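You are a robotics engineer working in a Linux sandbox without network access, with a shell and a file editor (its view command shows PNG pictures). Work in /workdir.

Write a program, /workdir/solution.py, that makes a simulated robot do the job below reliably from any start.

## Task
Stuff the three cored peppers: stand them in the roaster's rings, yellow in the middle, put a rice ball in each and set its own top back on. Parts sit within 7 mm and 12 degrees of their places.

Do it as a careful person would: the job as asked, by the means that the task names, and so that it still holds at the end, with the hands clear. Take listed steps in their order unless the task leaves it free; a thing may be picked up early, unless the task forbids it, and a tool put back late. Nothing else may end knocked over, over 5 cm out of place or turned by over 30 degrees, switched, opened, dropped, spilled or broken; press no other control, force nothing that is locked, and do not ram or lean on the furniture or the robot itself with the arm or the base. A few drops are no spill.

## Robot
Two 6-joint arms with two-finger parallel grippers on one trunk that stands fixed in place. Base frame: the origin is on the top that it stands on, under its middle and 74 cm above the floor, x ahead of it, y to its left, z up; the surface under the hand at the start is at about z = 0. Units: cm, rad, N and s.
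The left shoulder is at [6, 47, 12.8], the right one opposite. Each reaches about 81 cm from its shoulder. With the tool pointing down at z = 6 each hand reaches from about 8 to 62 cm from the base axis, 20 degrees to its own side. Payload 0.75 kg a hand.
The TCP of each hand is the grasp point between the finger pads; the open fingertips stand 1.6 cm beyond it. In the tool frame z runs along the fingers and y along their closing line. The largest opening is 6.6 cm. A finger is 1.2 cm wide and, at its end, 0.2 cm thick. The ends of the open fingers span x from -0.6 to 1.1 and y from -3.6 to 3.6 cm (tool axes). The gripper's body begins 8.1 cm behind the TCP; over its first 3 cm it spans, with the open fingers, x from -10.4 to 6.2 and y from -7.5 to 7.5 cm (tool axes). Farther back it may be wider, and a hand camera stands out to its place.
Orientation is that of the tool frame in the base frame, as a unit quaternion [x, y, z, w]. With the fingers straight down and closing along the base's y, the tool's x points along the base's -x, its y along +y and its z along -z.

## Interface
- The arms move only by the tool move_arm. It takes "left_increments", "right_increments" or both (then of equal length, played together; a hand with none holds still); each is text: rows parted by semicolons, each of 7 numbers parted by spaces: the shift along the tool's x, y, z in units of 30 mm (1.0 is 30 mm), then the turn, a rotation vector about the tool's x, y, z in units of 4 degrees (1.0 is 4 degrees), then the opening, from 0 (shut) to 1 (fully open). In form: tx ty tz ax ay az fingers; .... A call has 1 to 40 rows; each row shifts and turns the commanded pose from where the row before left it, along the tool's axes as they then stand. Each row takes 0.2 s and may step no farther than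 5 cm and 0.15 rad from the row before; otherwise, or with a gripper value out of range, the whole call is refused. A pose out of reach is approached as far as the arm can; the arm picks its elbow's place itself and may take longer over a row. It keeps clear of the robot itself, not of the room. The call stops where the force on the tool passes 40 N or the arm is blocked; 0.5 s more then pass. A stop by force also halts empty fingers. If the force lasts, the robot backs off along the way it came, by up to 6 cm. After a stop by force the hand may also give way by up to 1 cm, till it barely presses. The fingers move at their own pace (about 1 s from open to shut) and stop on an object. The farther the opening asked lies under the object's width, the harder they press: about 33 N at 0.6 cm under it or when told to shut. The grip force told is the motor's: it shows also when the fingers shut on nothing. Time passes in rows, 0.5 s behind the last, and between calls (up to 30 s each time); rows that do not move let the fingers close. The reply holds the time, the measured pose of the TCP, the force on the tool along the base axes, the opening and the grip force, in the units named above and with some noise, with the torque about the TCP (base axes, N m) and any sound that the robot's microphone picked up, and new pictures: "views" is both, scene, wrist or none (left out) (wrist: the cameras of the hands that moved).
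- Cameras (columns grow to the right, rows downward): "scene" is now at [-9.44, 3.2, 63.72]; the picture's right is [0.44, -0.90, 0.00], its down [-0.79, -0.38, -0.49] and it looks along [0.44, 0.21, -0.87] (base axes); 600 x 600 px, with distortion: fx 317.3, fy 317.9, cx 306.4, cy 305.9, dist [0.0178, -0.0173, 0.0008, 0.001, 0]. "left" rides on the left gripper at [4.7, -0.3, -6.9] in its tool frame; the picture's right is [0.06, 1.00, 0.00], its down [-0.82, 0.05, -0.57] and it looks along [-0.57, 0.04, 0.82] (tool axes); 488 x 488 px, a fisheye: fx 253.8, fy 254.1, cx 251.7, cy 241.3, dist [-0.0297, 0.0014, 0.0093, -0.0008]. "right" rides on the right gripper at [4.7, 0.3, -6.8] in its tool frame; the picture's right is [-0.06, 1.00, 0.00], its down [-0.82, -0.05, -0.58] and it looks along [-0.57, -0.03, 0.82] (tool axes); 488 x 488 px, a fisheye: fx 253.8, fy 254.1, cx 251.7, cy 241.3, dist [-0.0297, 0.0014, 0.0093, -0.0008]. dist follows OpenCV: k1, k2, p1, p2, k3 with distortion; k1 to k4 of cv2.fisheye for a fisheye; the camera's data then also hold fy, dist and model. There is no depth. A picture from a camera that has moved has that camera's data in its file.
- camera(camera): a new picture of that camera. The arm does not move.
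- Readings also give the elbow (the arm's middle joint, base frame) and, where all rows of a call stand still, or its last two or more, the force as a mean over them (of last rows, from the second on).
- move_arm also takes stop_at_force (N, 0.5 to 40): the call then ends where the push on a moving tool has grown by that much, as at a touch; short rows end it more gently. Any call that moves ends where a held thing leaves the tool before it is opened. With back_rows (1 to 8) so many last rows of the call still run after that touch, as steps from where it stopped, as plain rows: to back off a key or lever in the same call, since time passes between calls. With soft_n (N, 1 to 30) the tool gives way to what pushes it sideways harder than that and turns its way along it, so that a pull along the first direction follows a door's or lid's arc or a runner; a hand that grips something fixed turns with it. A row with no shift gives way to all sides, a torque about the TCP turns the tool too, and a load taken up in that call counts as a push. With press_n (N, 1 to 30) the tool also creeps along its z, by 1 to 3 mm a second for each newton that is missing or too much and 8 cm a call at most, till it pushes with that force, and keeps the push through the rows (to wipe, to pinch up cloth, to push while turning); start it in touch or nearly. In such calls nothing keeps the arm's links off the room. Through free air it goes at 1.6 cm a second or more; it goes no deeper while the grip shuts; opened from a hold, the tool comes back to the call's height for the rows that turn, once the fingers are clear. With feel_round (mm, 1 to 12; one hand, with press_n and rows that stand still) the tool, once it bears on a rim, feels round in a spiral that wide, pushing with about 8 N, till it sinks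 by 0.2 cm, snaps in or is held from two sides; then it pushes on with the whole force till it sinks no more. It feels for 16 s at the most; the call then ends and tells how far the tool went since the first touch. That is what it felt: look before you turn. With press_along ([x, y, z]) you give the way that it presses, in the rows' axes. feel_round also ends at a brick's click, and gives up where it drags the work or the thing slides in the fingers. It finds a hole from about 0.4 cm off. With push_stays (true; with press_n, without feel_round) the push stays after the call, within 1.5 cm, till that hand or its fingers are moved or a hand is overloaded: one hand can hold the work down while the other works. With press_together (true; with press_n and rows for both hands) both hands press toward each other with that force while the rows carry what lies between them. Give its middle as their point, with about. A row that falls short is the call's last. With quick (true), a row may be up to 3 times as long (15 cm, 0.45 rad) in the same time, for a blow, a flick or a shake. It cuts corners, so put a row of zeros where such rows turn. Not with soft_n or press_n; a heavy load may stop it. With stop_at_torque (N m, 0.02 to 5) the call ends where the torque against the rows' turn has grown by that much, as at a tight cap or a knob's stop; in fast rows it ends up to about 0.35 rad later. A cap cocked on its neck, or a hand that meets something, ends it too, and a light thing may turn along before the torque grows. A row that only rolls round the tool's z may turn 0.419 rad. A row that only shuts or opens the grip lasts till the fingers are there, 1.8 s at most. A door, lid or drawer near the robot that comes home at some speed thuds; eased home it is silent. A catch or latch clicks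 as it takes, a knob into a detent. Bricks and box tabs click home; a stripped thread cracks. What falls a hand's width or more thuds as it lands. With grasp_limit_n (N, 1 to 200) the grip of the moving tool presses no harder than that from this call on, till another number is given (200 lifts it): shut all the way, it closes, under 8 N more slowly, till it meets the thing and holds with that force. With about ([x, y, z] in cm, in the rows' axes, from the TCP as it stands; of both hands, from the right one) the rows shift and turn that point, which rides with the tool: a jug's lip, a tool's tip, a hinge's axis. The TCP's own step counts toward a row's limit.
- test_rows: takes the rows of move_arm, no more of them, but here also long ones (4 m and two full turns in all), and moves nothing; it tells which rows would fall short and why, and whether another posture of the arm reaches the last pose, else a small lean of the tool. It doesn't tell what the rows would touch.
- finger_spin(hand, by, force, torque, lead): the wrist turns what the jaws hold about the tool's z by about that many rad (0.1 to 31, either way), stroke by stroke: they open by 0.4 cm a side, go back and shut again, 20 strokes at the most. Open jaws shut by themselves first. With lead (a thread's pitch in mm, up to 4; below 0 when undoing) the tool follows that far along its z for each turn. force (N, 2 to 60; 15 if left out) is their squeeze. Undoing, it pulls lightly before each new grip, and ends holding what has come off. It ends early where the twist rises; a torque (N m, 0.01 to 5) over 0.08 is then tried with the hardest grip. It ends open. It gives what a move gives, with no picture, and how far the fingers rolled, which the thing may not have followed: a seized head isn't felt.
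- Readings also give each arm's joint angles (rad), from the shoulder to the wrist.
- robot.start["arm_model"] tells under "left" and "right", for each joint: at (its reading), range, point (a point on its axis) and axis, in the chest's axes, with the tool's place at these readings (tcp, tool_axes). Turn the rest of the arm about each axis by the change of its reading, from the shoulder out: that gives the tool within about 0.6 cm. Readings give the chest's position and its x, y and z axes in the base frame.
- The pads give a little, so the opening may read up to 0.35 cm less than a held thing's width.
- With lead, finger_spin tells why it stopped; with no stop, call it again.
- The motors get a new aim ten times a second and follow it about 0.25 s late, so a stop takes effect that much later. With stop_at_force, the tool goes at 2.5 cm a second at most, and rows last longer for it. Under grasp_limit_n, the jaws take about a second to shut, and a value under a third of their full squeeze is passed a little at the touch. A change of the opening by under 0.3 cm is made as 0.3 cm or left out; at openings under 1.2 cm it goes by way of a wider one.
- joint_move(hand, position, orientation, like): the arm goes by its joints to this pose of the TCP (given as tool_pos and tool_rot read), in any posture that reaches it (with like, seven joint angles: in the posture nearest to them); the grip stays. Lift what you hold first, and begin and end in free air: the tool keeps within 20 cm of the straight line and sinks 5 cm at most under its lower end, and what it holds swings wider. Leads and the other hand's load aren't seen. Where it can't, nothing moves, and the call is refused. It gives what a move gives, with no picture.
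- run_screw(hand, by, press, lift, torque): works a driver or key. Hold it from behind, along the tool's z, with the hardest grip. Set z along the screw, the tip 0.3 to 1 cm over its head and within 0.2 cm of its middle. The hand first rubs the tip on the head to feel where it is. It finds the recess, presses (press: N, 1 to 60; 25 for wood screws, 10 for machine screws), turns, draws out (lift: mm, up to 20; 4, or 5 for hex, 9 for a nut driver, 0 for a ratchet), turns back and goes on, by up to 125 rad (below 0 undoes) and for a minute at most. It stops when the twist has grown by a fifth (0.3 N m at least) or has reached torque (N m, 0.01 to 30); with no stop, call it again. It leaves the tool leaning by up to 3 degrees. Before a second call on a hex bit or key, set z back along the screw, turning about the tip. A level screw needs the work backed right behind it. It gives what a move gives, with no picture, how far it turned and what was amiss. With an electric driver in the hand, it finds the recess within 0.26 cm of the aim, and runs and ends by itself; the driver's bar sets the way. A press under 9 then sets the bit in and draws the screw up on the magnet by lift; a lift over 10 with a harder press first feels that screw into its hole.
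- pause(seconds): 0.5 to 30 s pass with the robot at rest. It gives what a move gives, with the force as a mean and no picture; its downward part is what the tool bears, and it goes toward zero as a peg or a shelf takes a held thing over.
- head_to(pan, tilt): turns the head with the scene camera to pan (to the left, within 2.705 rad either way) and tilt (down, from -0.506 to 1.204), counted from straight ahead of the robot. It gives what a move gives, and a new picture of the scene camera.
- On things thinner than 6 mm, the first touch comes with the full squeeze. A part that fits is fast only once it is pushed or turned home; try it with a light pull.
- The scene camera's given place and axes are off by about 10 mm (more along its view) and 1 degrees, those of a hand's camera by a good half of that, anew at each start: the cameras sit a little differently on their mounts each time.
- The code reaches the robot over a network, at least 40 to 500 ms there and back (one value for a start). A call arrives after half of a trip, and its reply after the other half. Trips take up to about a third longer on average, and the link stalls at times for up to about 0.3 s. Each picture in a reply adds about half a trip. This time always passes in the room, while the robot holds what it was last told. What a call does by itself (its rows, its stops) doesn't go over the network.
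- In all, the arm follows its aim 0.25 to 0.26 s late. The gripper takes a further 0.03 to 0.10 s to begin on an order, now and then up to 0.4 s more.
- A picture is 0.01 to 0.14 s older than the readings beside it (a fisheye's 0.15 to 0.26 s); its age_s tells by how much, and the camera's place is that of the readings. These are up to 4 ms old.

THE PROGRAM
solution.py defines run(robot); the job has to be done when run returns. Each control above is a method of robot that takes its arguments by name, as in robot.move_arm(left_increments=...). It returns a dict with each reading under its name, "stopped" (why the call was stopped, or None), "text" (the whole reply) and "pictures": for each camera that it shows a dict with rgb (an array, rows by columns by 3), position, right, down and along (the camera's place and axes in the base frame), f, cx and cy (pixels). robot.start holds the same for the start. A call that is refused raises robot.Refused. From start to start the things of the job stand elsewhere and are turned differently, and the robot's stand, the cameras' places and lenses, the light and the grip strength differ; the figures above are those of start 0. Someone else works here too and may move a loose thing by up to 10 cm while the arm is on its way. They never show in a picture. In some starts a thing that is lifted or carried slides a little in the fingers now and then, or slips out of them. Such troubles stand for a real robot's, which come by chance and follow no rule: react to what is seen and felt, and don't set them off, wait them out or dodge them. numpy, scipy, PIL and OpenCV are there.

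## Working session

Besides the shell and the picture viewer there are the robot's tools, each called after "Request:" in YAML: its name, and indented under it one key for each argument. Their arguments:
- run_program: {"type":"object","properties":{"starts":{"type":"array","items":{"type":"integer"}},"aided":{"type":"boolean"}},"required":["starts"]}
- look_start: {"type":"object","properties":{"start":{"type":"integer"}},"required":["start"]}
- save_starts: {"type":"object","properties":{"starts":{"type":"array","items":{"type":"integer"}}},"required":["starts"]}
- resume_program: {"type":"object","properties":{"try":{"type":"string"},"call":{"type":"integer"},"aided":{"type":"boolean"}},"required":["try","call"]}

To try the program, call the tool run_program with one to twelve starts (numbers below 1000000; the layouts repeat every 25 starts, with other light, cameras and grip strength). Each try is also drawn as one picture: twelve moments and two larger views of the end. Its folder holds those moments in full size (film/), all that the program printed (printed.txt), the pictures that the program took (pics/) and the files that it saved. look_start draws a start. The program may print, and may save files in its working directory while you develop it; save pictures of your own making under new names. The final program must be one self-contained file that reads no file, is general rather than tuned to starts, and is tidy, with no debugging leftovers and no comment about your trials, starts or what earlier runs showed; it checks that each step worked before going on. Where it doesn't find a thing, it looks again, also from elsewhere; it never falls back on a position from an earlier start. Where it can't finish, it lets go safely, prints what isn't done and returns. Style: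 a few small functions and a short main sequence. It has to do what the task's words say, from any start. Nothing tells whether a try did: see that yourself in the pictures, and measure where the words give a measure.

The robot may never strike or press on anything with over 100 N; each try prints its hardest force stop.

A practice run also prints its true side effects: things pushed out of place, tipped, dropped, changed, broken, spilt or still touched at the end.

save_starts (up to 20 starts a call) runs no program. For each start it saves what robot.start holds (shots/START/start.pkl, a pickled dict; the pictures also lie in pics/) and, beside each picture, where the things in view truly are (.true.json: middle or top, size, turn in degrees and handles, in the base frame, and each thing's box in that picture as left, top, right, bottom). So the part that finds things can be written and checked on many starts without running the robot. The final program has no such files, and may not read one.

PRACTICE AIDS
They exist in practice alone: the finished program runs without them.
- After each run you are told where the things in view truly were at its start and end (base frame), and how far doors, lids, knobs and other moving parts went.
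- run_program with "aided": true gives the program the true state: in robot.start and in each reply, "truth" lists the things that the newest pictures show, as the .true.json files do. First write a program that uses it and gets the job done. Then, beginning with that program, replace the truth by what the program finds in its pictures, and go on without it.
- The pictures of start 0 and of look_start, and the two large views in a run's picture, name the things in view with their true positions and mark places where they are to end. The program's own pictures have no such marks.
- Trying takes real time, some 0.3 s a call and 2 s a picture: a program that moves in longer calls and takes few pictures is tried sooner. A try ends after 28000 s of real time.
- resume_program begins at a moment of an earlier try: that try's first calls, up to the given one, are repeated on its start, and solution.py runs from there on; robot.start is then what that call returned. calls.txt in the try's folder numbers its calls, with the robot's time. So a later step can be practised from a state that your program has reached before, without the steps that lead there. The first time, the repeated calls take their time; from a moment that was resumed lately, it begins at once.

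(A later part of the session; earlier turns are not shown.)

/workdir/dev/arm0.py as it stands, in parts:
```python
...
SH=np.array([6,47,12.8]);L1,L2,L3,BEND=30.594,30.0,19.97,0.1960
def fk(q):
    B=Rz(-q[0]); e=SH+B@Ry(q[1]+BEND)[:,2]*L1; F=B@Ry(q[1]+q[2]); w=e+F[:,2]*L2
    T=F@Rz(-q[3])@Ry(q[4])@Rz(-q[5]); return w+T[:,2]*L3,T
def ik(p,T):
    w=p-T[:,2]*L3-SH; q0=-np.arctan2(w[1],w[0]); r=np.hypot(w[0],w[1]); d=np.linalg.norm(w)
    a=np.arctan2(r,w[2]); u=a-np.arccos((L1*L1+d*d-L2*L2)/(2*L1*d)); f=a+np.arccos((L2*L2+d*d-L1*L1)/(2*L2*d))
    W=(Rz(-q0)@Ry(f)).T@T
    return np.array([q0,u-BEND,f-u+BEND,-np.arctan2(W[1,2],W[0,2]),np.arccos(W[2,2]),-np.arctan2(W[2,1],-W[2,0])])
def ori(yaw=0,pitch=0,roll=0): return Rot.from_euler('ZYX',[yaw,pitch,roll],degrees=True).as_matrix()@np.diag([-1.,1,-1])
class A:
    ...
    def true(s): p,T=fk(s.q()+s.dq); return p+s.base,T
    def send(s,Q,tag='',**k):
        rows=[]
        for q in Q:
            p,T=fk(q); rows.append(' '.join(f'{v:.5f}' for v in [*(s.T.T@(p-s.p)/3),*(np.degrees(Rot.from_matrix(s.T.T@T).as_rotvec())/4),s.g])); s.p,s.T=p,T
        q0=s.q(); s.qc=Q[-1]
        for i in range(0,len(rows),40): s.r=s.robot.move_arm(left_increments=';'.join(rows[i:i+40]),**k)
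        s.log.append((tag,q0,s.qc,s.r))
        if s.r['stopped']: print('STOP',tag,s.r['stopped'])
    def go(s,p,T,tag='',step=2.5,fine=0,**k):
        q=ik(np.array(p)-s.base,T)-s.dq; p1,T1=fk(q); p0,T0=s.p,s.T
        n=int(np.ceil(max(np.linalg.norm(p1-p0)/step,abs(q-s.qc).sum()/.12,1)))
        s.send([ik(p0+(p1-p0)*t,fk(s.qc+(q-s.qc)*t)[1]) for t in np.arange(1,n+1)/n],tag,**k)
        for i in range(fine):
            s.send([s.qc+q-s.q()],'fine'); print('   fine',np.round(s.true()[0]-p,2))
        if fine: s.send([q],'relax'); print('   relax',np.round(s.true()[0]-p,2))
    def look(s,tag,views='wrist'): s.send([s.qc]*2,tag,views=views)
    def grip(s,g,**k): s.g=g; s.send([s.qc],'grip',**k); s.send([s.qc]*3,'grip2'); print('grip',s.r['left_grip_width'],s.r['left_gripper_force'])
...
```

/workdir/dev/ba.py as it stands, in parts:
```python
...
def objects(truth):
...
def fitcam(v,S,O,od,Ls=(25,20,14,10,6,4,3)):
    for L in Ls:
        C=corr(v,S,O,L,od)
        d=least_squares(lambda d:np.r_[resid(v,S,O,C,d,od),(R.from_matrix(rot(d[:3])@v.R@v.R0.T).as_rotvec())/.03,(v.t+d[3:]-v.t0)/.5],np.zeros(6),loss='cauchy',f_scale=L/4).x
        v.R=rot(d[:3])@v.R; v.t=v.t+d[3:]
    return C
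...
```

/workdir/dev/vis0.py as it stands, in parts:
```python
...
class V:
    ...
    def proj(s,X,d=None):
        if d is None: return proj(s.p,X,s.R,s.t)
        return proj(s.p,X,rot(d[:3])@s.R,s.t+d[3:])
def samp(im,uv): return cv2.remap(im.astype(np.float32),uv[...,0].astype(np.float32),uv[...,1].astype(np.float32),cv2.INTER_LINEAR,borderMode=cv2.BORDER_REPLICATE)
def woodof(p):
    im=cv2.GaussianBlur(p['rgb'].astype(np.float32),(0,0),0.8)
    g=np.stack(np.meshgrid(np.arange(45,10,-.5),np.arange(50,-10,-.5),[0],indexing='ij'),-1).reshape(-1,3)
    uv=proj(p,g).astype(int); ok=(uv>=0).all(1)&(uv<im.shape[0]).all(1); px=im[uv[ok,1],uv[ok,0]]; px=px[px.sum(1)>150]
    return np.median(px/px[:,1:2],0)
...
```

```bash
cd /workdir/dev; cat > m3.py <<'E'
from common import *
np.set_printoptions(precision=1,suppress=True,linewidth=200)
L=pickle.load(open('../runs/006_start0/log.pkl','rb'))
im={}
for tag,q0,qc,r in L:
    for c,p in r['pictures'].items(): im.setdefault((tag,c),[]).append(p['rgb'][...,::-1])
k=['at','held','over','in','ball','ballin','top','topon']
cv2.imwrite('t.png',np.vstack([np.hstack([im[t,'left'][0][20:400,44:444] for t in k[i:i+4]]) for i in (0,4)]))
cv2.imwrite('t2.png',np.hstack([cv2.resize(cv2.convertScaleAbs(i[120:420,200:540],alpha=2),None,fx=2.2,fy=2.2) for i in im['shape','scene']]))
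prev=None
for tag,q0,qc,r in L[:46]:
    q=np.array(r['left_joint angles'])[[0,1,3,4,5,6]]
    print(f'{tag:6s}',r['time'],'move',(qc-q0)*1000,'lag',(qc-q)*1000,[t['centre'] for t in r['truth'] if 'roaster' in t['name']])
E
python3 m3.py
```

```text
       4.5 move [ 252.4  169.1 -116.9  -47.5  -22.5  214.5] lag [ 3.4  5.1 -5.9 -0.5 -7.5 -1.5] [[23.6, 11.0, 1.6]]
       10.5 move [  705.9   -87.7   129.3  -789.  -1153.4   222.6] lag [-10.1  -0.7   0.3   4.  -22.4  -2.4] [[23.6, 11.0, 1.6]]
shape  11.8 move [-10.1  -0.7   0.3   4.  -22.4  -2.4] lag [-10.1  -2.7   2.3   7.  -22.4  -2.4] [[23.6, 11.0, 1.6]]
       15.6 move [  -10.1    -2.7     2.3     7.    -22.4 -1573.2] lag [ -6.1  -2.7   0.3  28.   -9.4 -25.2] [[23.6, 11.0, 1.6]]
shape  16.8 move [ -6.1  -2.7   0.3  28.   -9.4 -25.2] lag [ -6.1  -2.7   0.3  30.   -9.4 -25.2] [[23.6, 11.0, 1.6]]
       25.7 move [-708.6   90.1 -134.9  818.5 1136.5 1757.8] lag [-0.6  1.1  0.1  6.5 -3.5  6.8] [[23.6, 11.0, 1.6]]
       28.3 move [  -7.   127.2  305.8    6.5 -435.3    0.5] lag [-5.   5.2  3.8  3.5 -7.3 -7.5] [[23.6, 11.0, 1.6]]
fine   29.4 move [-10.   10.4   7.7   7.1 -14.6 -15.1] lag [ -5.    3.4   3.7   5.1  -4.6 -10.1] [[23.6, 11.0, 1.6]]
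fine   30.4 move [ -5.    1.5   3.5   6.6  -1.8 -12.6] lag [ -5.    1.5   1.5   6.6  -1.8 -12.6] [[23.6, 11.0, 1.6]]
relax  31.5 move [ 0.  -1.8 -2.2  1.5  2.7 -2.5] lag [ 0.  -1.8 -2.2  1.5 -0.3 -2.5] [[23.6, 11.0, 1.6]]
pre    32.7 move [ 0.  -1.8 -2.2  1.5 -0.3 -2.5] lag [ 0.  -1.8 -0.2  1.5 -2.3 -2.5] [[23.6, 11.0, 1.6]]
       34.5 move [   0.    65.3   61.     1.5 -130.5   -2.5] lag [ -2.    6.3  11.    1.5 -17.5  -9.5] [[23.6, 11.0, 1.6]]
fine   35.6 move [ -4.   12.5  22.1   3.1 -35.1 -19.1] lag [ -5.    5.5  13.1   3.1 -14.1  -7.1] [[23.6, 11.0, 1.6]]
fine   36.6 move [ -8.    4.8  15.1   4.6 -10.6  -4.6] lag [-5.   4.8  8.1  4.6 -8.6 -2.6] [[23.6, 11.0, 1.6]]
relax  37.7 move [ 0.  -0.7 -5.   1.5  5.5  4.5] lag [ 2.  -2.7  2.  -0.5 -8.5  4.5] [[23.6, 11.0, 1.6]]
at     39.0 move [ 2.  -2.7  2.  -0.5 -8.5  4.5] lag [ 2.  -2.7  4.  -1.5 -8.5  4.5] [[23.6, 11.0, 1.6]]
grip   41.7 move [ 2.  -2.7  4.  -1.5 -8.5  4.5] lag [  2.   -2.7   4.   -1.5 -10.5   4.5] [[23.6, 11.0, 1.6]]
grip2  43.2 move [  2.   -2.7   4.   -1.5 -10.5   4.5] lag [  2.   -2.7   4.   -1.5 -10.5   4.5] [[23.6, 11.0, 1.6]]
held   44.5 move [  2.   -2.7   4.   -1.5 -10.5   4.5] lag [  2.   -0.7   5.   -1.5 -10.5   4.5] [[23.6, 11.0, 1.6]]
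       46.5 move [  2.  -96.8 -94.4  -1.5 185.    4.5] lag [  2.  -16.8  -5.4   1.5   2.   -0.5] [[23.6, 11.0, 1.6]]
up     47.8 move [  2.  -16.8  -5.4   1.5   2.   -0.5] lag [  2.  -16.8  -3.4   1.5   0.   -0.5] [[23.6, 11.0, 1.6]]
       50.8 move [ 488.5  216.9 -278.3    1.5   41.1   49.6] lag [ 4.5 -8.1  6.7  3.5 -3.9  0.6] [[23.6, 11.0, 1.6]]
fine   51.9 move [  9.  -16.1  13.3   7.1  -7.7   1.3] lag [  4.  -16.1  13.3   7.1  -9.7  -0.7] [[23.6, 11.0, 1.6]]
fine   53.0 move [  3.5 -24.2  20.   10.6 -15.6  -2.1] lag [  1.5 -24.2  18.   10.6 -13.6  -4.1] [[23.6, 11.0, 1.6]]
relax  54.0 move [-2.5 -8.1  4.7  3.5 -3.9 -3.4] lag [-0.5 -8.1  4.7  3.5 -3.9 -1.4] [[23.6, 11.0, 1.6]]
over   55.2 move [-0.5 -8.1  4.7  3.5 -3.9 -1.4] lag [-0.5 -8.1  4.7  3.5 -3.9 -1.4] [[23.6, 11.0, 1.6]]
       57.4 move [  -0.5   52.8   75.9    3.5 -135.9   -1.4] lag [-0.5  1.8  7.9  3.5 -9.9 -5.4] [[23.6, 11.0, 1.6]]
fine   58.5 move [ -1.    3.6  15.8   7.1 -19.9 -10.7] lag [  1.    2.6  11.8   7.1 -13.9 -10.7] [[23.6, 11.0, 1.6]]
fine   59.6 move [  2.5   3.3  15.6  10.6 -17.8 -16.1] lag [  2.5   3.3   8.6  10.6  -6.8 -12.1] [[23.6, 11.0, 1.6]]
relax  60.7 move [ 1.5  0.8 -3.1  3.5  7.1 -1.4] lag [ 1.5  0.8 -3.1  3.5 -6.9  0.6] [[23.6, 11.0, 1.6]]
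in     61.9 move [ 1.5  0.8 -3.1  3.5 -6.9  0.6] lag [ 1.5  0.8 -3.1  3.5 -6.9  0.6] [[23.6, 11.0, 1.6]]
grip   63.3 move [ 1.5  0.8 -3.1  3.5 -6.9  0.6] lag [ 1.5  0.8 -1.1 10.5 -6.9 -3.4] [[23.6, 11.0, 1.6]]
grip2  64.8 move [ 1.5  0.8 -1.1 10.5 -6.9 -3.4] lag [ 1.5  0.8 -1.1 10.5 -6.9 -3.4] [[23.6, 11.0, 1.6]]
       66.4 move [   1.5  -91.4 -133.2   10.5  217.3   -3.4] lag [  1.5 -22.4  -6.2   6.5   1.3  -1.4] [[23.6, 11.0, 1.6]]
placed 67.7 move [  1.5 -22.4  -6.2   6.5   1.3  -1.4] lag [  1.5 -22.4  -4.2   6.5  -0.7  -1.4] [[23.6, 11.0, 1.6]]
       73.8 move [   63.4   694.3 -1078.1     6.5   356.5  -724.9] lag [  2.4 -18.7  26.9   6.5 -15.5  -3.9] [[23.6, 11.0, 1.6]]
       75.9 move [   2.4  -12.4  208.5    6.5 -203.3   -3.9] lag [  2.4 -16.4  35.5   6.5 -25.3  -3.9] [[23.6, 11.0, 1.6]]
fine   76.9 move [  4.7 -32.8  70.9  13.1 -50.7  -7.9] lag [  2.7 -30.8  35.9   8.1 -25.7  -4.9] [[23.6, 11.0, 1.6]]
fine   78.0 move [  3.1 -45.1  36.4   9.6 -26.   -5.8] lag [  5.1 -42.1  28.4   7.6 -19.   -0.8] [[23.6, 11.0, 1.6]]
relax  79.2 move [  2.4 -11.4  -7.5  -0.5   6.7   4.1] lag [  2.4 -23.4  33.5   5.5 -23.3  -0.9] [[23.6, 11.0, 1.6]]
atball 80.4 move [  2.4 -23.4  33.5   5.5 -23.3  -0.9] lag [  2.4 -23.4  33.5   5.5 -23.3  -0.9] [[23.6, 11.0, 1.6]]
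grip   84.0 move [  2.4 -23.4  33.5   5.5 -23.3  -0.9] lag [  2.4 -26.4  37.5   5.5 -27.3  -0.9] [[23.6, 11.0, 1.6]]
grip2  85.5 move [  2.4 -26.4  37.5   5.5 -27.3  -0.9] lag [  2.4 -26.4  39.5   5.5 -27.3  -0.9] [[23.6, 11.0, 1.6]]
       87.3 move [   2.4   -7.6 -257.7    5.5  251.    -0.9] lag [  2.4 -41.6  56.3   6.5 -33.    1.1] [[23.6, 11.0, 1.6]]
ball   88.6 move [  2.4 -41.6  56.3   6.5 -33.    1.1] lag [  2.4 -41.6  56.3   6.5 -37.    1.1] [[23.6, 11.0, 1.6]]
       94.0 move [ -59.5 -752.1 1306.7    6.5 -576.9  -60.8] lag [ -7.5 -29.1  13.7   8.5  -8.9 -16.8] [[23.6, 11.0, 1.6]]
```

View /workdir/dev/t.png

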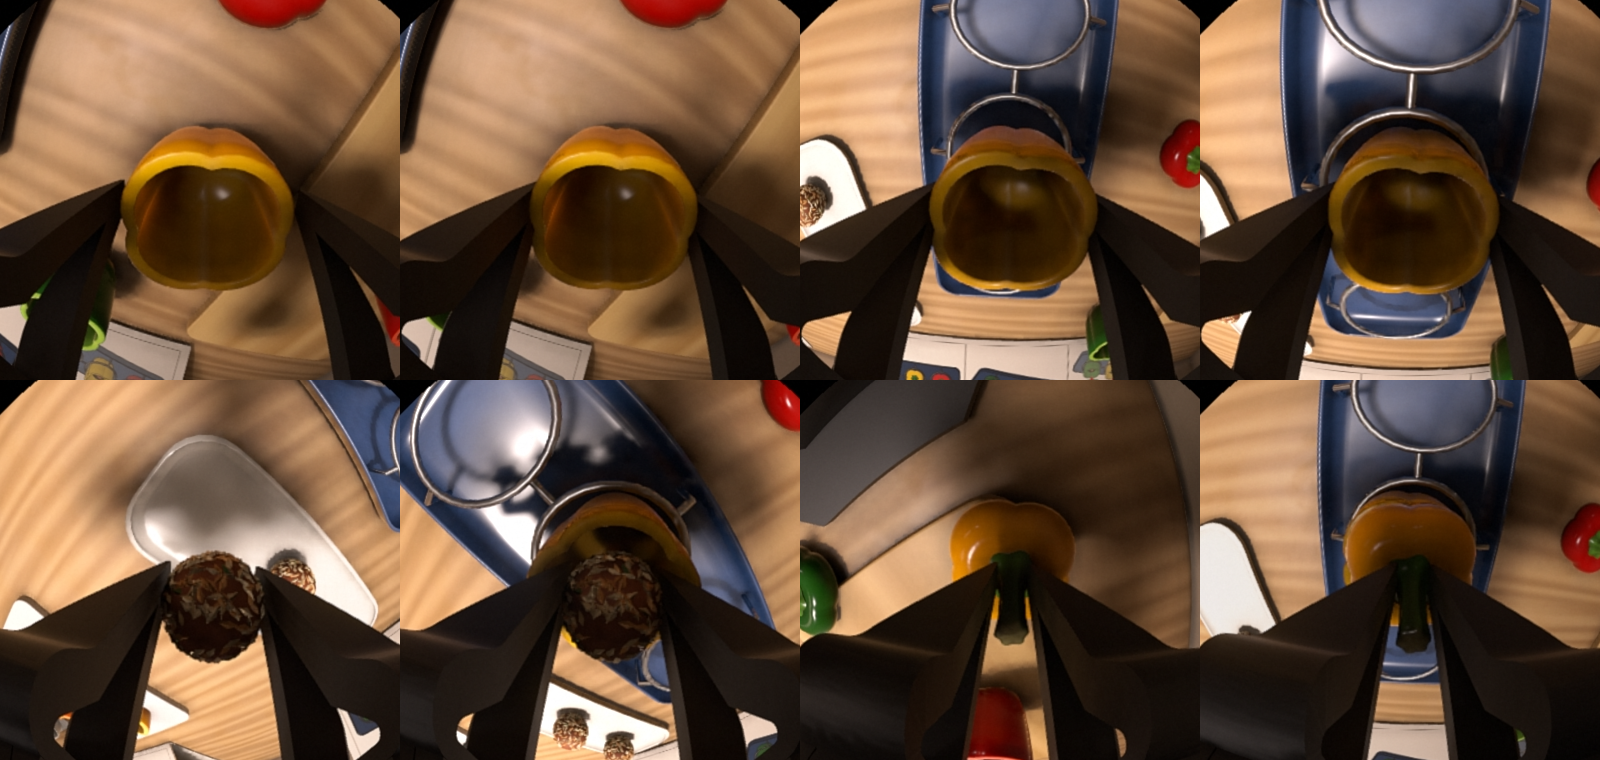

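View /workdir/dev/t2.png

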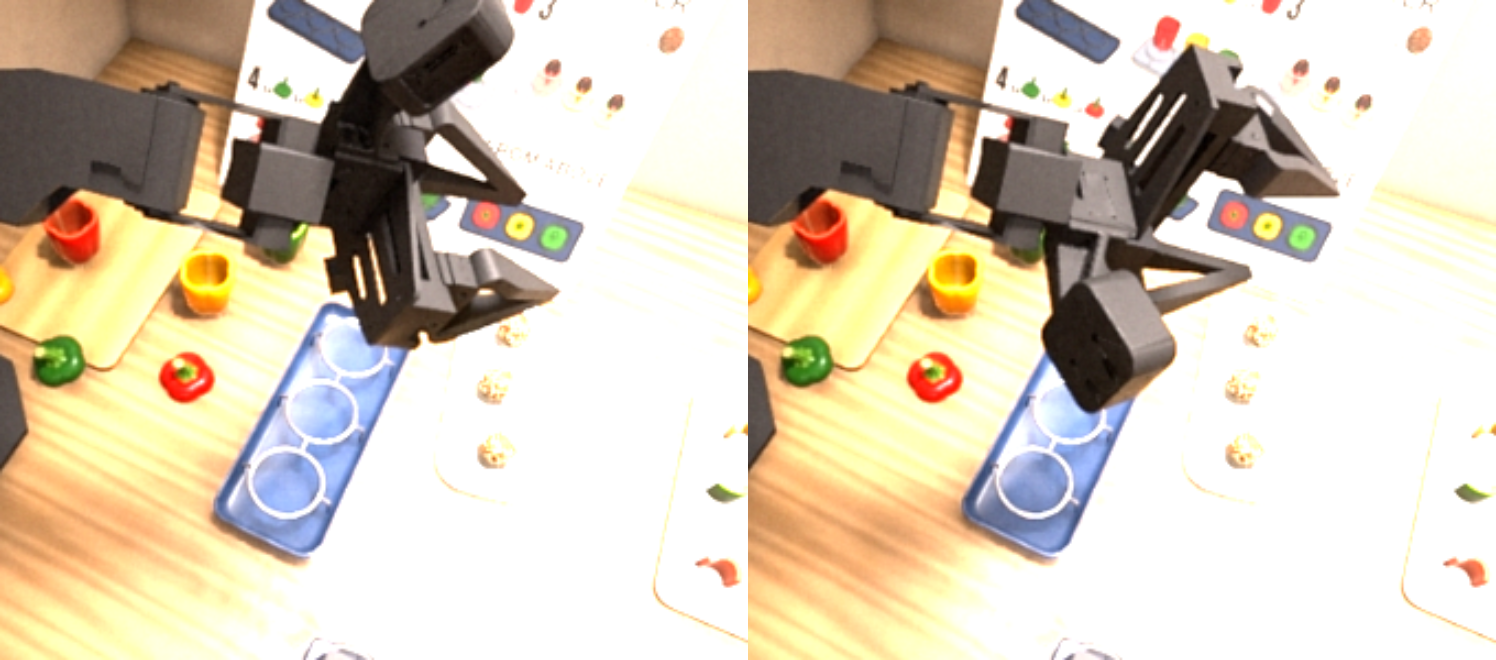

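```bash
cd /workdir; cat > solution.py <<'E'
import sys; sys.path.insert(0,'/workdir/dev')
from arm0 import *
def run(robot):
    zero=abs(robot.start['left_tool_pos'][0]-31.48)<.02
    x=np.load('/workdir/dev/th0.npy')*zero; a=A(robot,x[:6],x[12:])
    robot.joint_move(hand='right',position=[35,-40,25],orientation=[0,1,0,0])
    a.r=robot.joint_move(hand='left',position=[30,28,22],orientation=[0,1,0,0]); a.p=np.array([30.,28,22]); a.T=ori(); a.qc=ik(a.p,a.T)
    rng=np.random.default_rng(0)
    for c in ([30,28,20],[30,-2,14],[24,36,14]):
        a.go(c,ori(-30)); q0=a.qc.copy()
        for k in range(14):
            q=q0+rng.normal(size=6)*(.03 if k<8 else .008); n=3
            a.send([a.qc+(q-a.qc)*t for t in np.arange(1,n+1)/n],'id'); a.send([q]*2,'hold')
        a.r=robot.pause(seconds=10); a.log.append(('pause',q,q,a.r))
    if zero:
        a.go([30,20,25],ori()); a.look('cal','scene')
        P=np.array([16.,0,36]); d=P+[0,8,0]-[-9.4,3.2,63.7]; d/=np.linalg.norm(d); z=np.array([0,-1.,0]); z-=d*(z@d); z/=np.linalg.norm(z)
        a.go([20,5,30],ori(-70,-45))
        for T in (np.stack([d,np.cross(z,d),z],1),np.stack([np.cross(d,z),d,z],1),np.stack([-d,-np.cross(z,d),z],1)):
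            print(ik(P,T)); a.go(P,T); a.look('shape','both')
        a.grip(0); a.look('shape','both')
    pickle.dump(a.log,open('log.pkl','wb'))
E
```

```text
(no output)
```

Request:
run_program:
  starts: [0,7]

```text
start 0: the program ran to its end; ended at 208 s after 105 calls; force stops 0; side effects: none; picture: runs/007_start0/film.png
truly, at the start (base frame, cm): pepper roaster middle [23.6, 11.0, 1.6], turned 180.0 degrees; cored red pepper middle [31.7, 44.0, 3.8], turned -102.0 degrees; rice ball middle [27.9, -5.5, 2.3], turned -81.0 degrees; red pepper top middle [22.6, 25.5, 2.0], turned 61.0 degrees; cored yellow pepper middle [32.5, 27.9, 2.8], turned 25.0 degrees; rice ball middle [34.6, -3.3, 2.3], turned -11.0 degrees; yellow pepper top middle [22.6, 50.4, 3.0], turned -120.0 degrees; cored green pepper middle [42.5, 23.7, 2.8], turned 172.0 degrees; rice ball middle [41.7, -3.2, 2.3], turned 59.0 degrees; green pepper top middle [17.8, 38.2, 2.6], turned 43.0 degrees; oblong plate middle [34.7, -3.8, 0.6], turned -81.0 degrees; bamboo chopping board middle [32.8, 42.1, 0.5], turned -90.0 degrees; green pepper wedge middle [32.4, -25.6, 2.3], turned 110.0 degrees; red pepper wedge middle [25.0, -25.8, 2.3], turned -110.0 degrees; yellow pepper wedge middle [39.9, -25.8, 2.3], turned -65.0 degrees; leaflet middle [58.2, 13.9, 13.3], turned -90.0 degrees
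truly, at the end (base frame, cm): pepper roaster middle [23.6, 11.0, 1.6], turned 180.0 degrees; cored red pepper middle [31.7, 44.0, 3.8], turned -102.0 degrees; rice ball middle [27.9, -5.5, 2.3], turned -81.0 degrees; red pepper top middle [22.6, 25.5, 2.0], turned 61.0 degrees; cored yellow pepper middle [32.5, 27.9, 2.8], turned 25.0 degrees; rice ball middle [34.6, -3.3, 2.3], turned -11.0 degrees; yellow pepper top middle [22.6, 50.4, 3.0], turned -120.0 degrees; cored green pepper middle [42.5, 23.7, 2.8], turned 172.0 degrees; rice ball middle [41.7, -3.2, 2.3], turned 59.0 degrees; green pepper top middle [17.8, 38.2, 2.6], turned 43.0 degrees; orange pepper wedge middle [32.2, -33.6, 2.3], turned 70.0 degrees; green pepper wedge middle [40.1, -33.2, 2.3], turned -120.0 degrees; green pepper wedge middle [24.7, -33.4, 2.3], turned -75.0 degrees; small white chopping board middle [32.3, -29.6, 0.5], turned -90.0 degrees; green pepper wedge middle [32.4, -25.6, 2.3], turned 110.0 degrees; yellow pepper wedge middle [39.9, -25.8, 2.3], turned -65.0 degrees
[ 1.27486338 -0.23074924  1.98628851  1.96839397  0.22686877 -2.74377038]
[ 1.27486338 -0.23074924  1.98628851  1.96839397  0.22686877 -1.17297405]
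[ 1.27486338 -0.23074924  1.98628851  1.96839397  0.22686877  0.39782227]
grip 0.0 23.6

start 7: the program ran to its end; ended at 142 s after 92 calls; force stops 0; side effects: none; picture: runs/007_start7/film.png
truly, at the start (base frame, cm): pepper roaster middle [32.4, 19.6, 1.6], turned -157.0 degrees; cored red pepper middle [24.4, 44.0, 3.8], turned -58.0 degrees; rice ball middle [28.2, -1.4, 2.3], turned -87.0 degrees; red pepper top middle [46.8, 59.3, 2.0], turned -75.0 degrees; cored yellow pepper middle [11.0, 29.0, 2.8], turned -52.0 degrees; rice ball middle [35.2, -0.1, 2.3], turned -17.0 degrees; yellow pepper top middle [35.0, 48.9, 3.0], turned 0.0 degrees; cored green pepper middle [24.9, 58.7, 2.8], turned -102.0 degrees; rice ball middle [42.2, -0.7, 2.3], turned 53.0 degrees; green pepper top middle [55.7, 45.0, 2.0], turned -129.0 degrees; freezer caddy middle [35.8, -47.1, 1.1], turned -90.0 degrees; bamboo chopping board middle [35.0, 44.3, 0.5], turned -90.0 degrees; leaflet middle [63.2, -47.1, 13.3], turned -90.0 degrees; orange pepper wedge middle [37.3, -28.6, 2.3], turned 70.0 degrees; mixed pepper tub middle [43.3, -65.6, 2.7], turned -90.0 degrees; green pepper wedge middle [45.1, -28.2, 2.3], turned -120.0 degrees
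truly, at the end (base frame, cm): pepper roaster middle [32.4, 19.6, 1.6], turned -157.0 degrees; cored red pepper middle [24.4, 44.0, 3.8], turned -58.0 degrees; rice ball middle [28.2, -1.4, 2.3], turned -87.0 degrees; cored yellow pepper middle [11.0, 29.0, 2.8], turned -52.0 degrees; rice ball middle [35.2, -0.1, 2.3], turned -17.0 degrees; yellow pepper top middle [35.0, 48.9, 3.0], turned 0.0 degrees; cored green pepper middle [24.9, 58.7, 2.8], turned -102.0 degrees; rice ball middle [42.2, -0.7, 2.3], turned 53.0 degrees; green pepper top middle [55.7, 45.0, 2.0], turned -129.0 degrees; bamboo chopping board middle [35.0, 44.3, 0.5], turned -90.0 degrees; freezer caddy middle [35.8, -47.1, 1.1], turned -90.0 degrees; orange pepper wedge middle [37.3, -28.6, 2.3], turned 70.0 degrees; green pepper wedge middle [29.8, -28.4, 2.3], turned -75.0 degrees; green pepper wedge middle [45.1, -28.2, 2.3], turned -120.0 degrees; small white chopping board middle [37.3, -24.6, 0.5], turned -90.0 degrees; green pepper wedge middle [37.4, -20.6, 2.3], turned 110.0 degrees
```

```bash
cd /workdir/dev; cat > m4.py <<'E'
from ba import *
import arm0
np.set_printoptions(precision=1,suppress=True,linewidth=200)
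out=[]
for run in ('007_start0','007_start7'):
    L=pickle.load(open(f'../runs/{run}/log.pkl','rb'))
    Q=lambda r: np.array(r['left_joint angles'])[[0,1,3,4,5,6]]
    M=[];G=[];H=[]
    for i,(tag,q0,qc,r) in enumerate(L):
        if tag=='id': M.append(qc-q0);G.append(qc-Q(r));H.append(qc-Q(L[i+1][3]))
        if tag=='pause': print('before',H[-1]*1000,'after 10 s',(qc-Q(r))*1000)
    M,G,H=np.array(M)*1000,np.array(G)*1000,np.array(H)*1000
    row=[]
    for j in range(6):
        im=np.full((200,260,3),255,np.uint8); im[100]=0; im[:,130]=0; im[[60,140]]=200; im[:,0]=0
        for k,(m,g) in enumerate(zip(M[:,j],H[:,j])): cv2.circle(im,(int(130+np.clip(m,-64,64)*2),int(100-g*4)),3,[(255,0,0),(0,150,0),(0,0,255)][k//14],-1)
        row.append(im)
    out.append(np.hstack(row)); print('creep',np.abs(G-H).mean(0))
cv2.imwrite('t.png',np.vstack(out))
L=pickle.load(open(f'../runs/007_start0/log.pkl','rb')); S,_=pickle.load(open('ba0.pkl','rb'))
p=[l for l in L if l[0]=='cal'][0][3]['pictures']['scene']; v=V(p,woodof(p)); O=objects(json.load(open('../shots/0/pics/000_scene.true.json'))['things']); C=fitcam(v,S,O,np.zeros((len(O),3)),(10,8,6,4,3))
print(v.t-v.t0,np.degrees(R.from_matrix(v.R@v.R0.T).as_rotvec()))
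x=np.load('th0.npy'); o=[]
for k,l in enumerate([l for l in L if l[0]=='shape']):
    t,T=arm0.fk(Q(l[3])+x[:6]); t=t+x[12:]; ax=0 if k==1 else 1
    a,z=np.meshgrid(np.arange(-13,10,.05) if k==1 else np.arange(-9,9,.05),np.arange(-24,3,.05)); X=t+a[...,None]*T[:,ax]+z[...,None]*T[:,2]
    im=cv2.convertScaleAbs(samp(l[3]['pictures']['scene']['rgb'][...,::-1],v.proj(X)),alpha=1.6)
    gm=(abs(a-np.round(a/2)*2)<.02)|(abs(z-np.round(z/2)*2)<.02); im[gm]=im[gm]*.5+np.array([0,100,0]); im[(abs(a)<.02)|(abs(z)<.02)]=(0,0,255)
    print('cam in tool',T.T@(v.t-t)); o.append(im)
cv2.imwrite('t2.png',cv2.resize(np.hstack(o[1:]),None,fx=1.4,fy=1.4))
E
python3 m4.py
```

```text
before [ -4.5  -4.5 -12.6   3.5   2.4  -0.1] after 10 s [-2.5 -6.5 -9.6  3.5  0.4 -0.1]
before [ -3.  -27.8  -0.2   1.1  -3.   -6.1] after 10 s [ -3.  -25.8  -2.2   1.1  -1.   -6.1]
before [  0.6   3.8  -6.2  -1.2 -12.4   5.9] after 10 s [  0.6   3.8  -4.2  -1.2 -10.4   5.9]
creep [0.4 0.5 0.8 0.5 0.8 0.5]
before [ -2.   -3.7 -12.    1.9  -2.3  -5.7] after 10 s [-2.  -3.7 -8.   1.9 -2.3 -5.7]
before [ -2.9 -26.7  -3.3   6.6  -0.1  -5.2] after 10 s [ -2.9 -22.7  -7.3   4.6  -0.1  -5.2]
before [ 4.5 -0.8 -7.4  0.2 -7.8  8.6] after 10 s [ 4.5 -0.8 -5.4  0.2 -5.8  8.6]
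creep [0.4 0.7 1.  0.5 0.6 0.4]
[ 1.7  0.8 -0.4] [-0.1  1.7  0.4]
cam in tool [-36.1   1.4  -9.6]
cam in tool [ -1.2 -36.1  -9.5]
cam in tool [36.  -1.2 -9.4]
cam in tool [36.1 -1.2 -9.5]
```

View /workdir/dev/t.png

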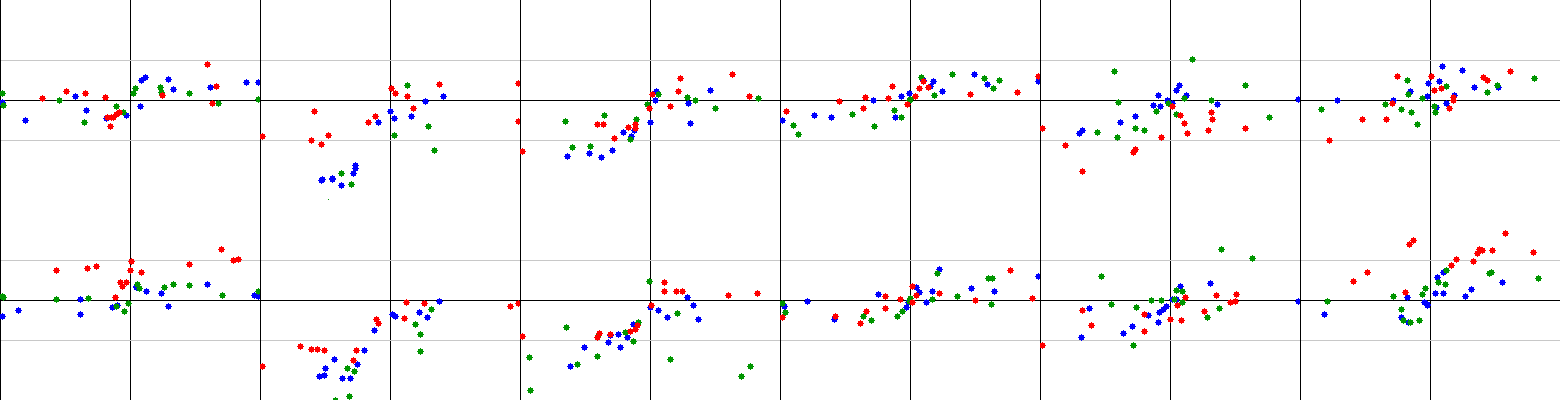

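View /workdir/dev/t2.png

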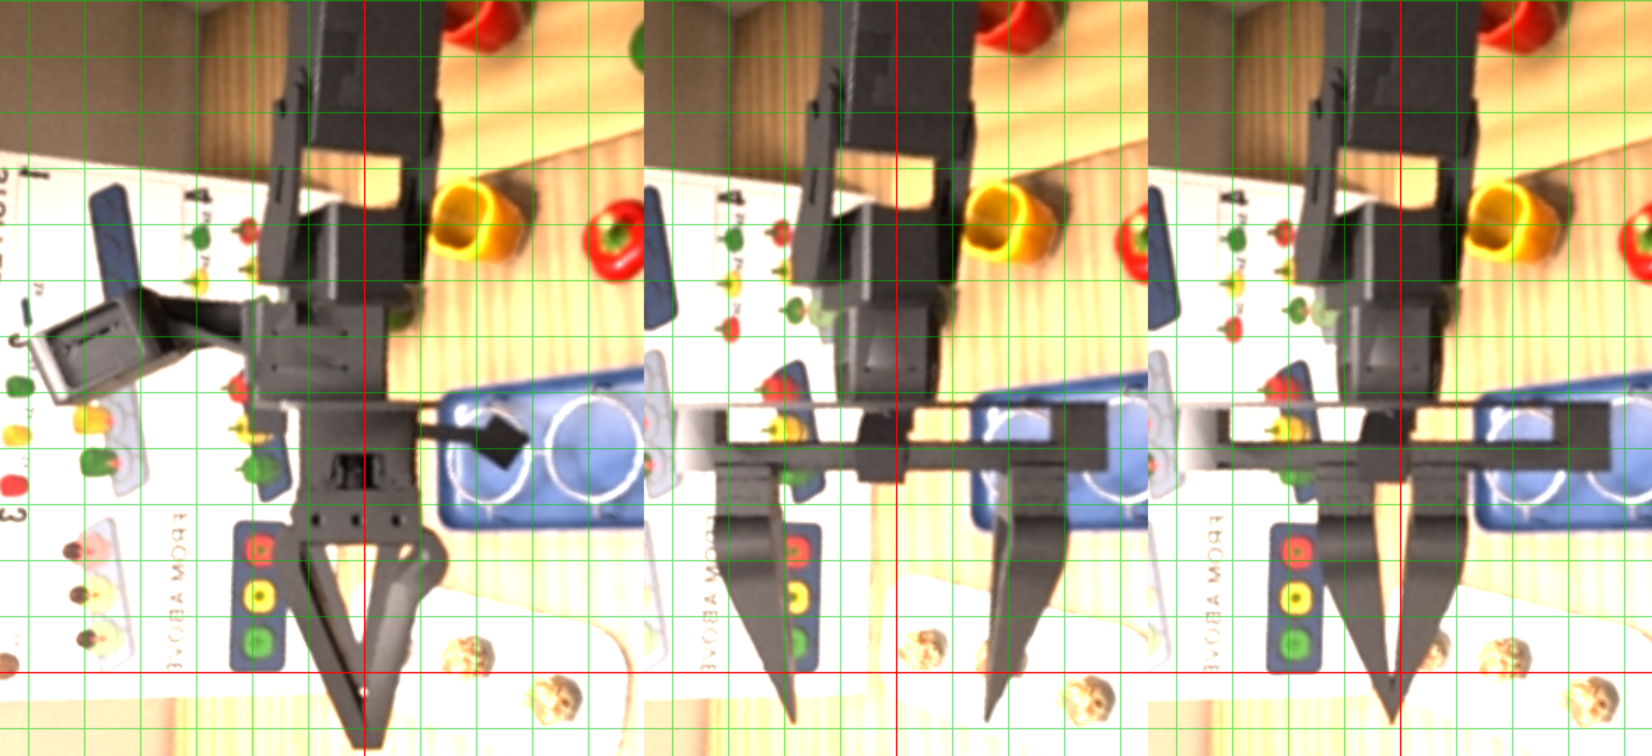

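View /workdir/runs/006_start0/film.png

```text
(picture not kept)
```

```bash
mkdir -p /workdir/dev
```

```text
(no output)
```

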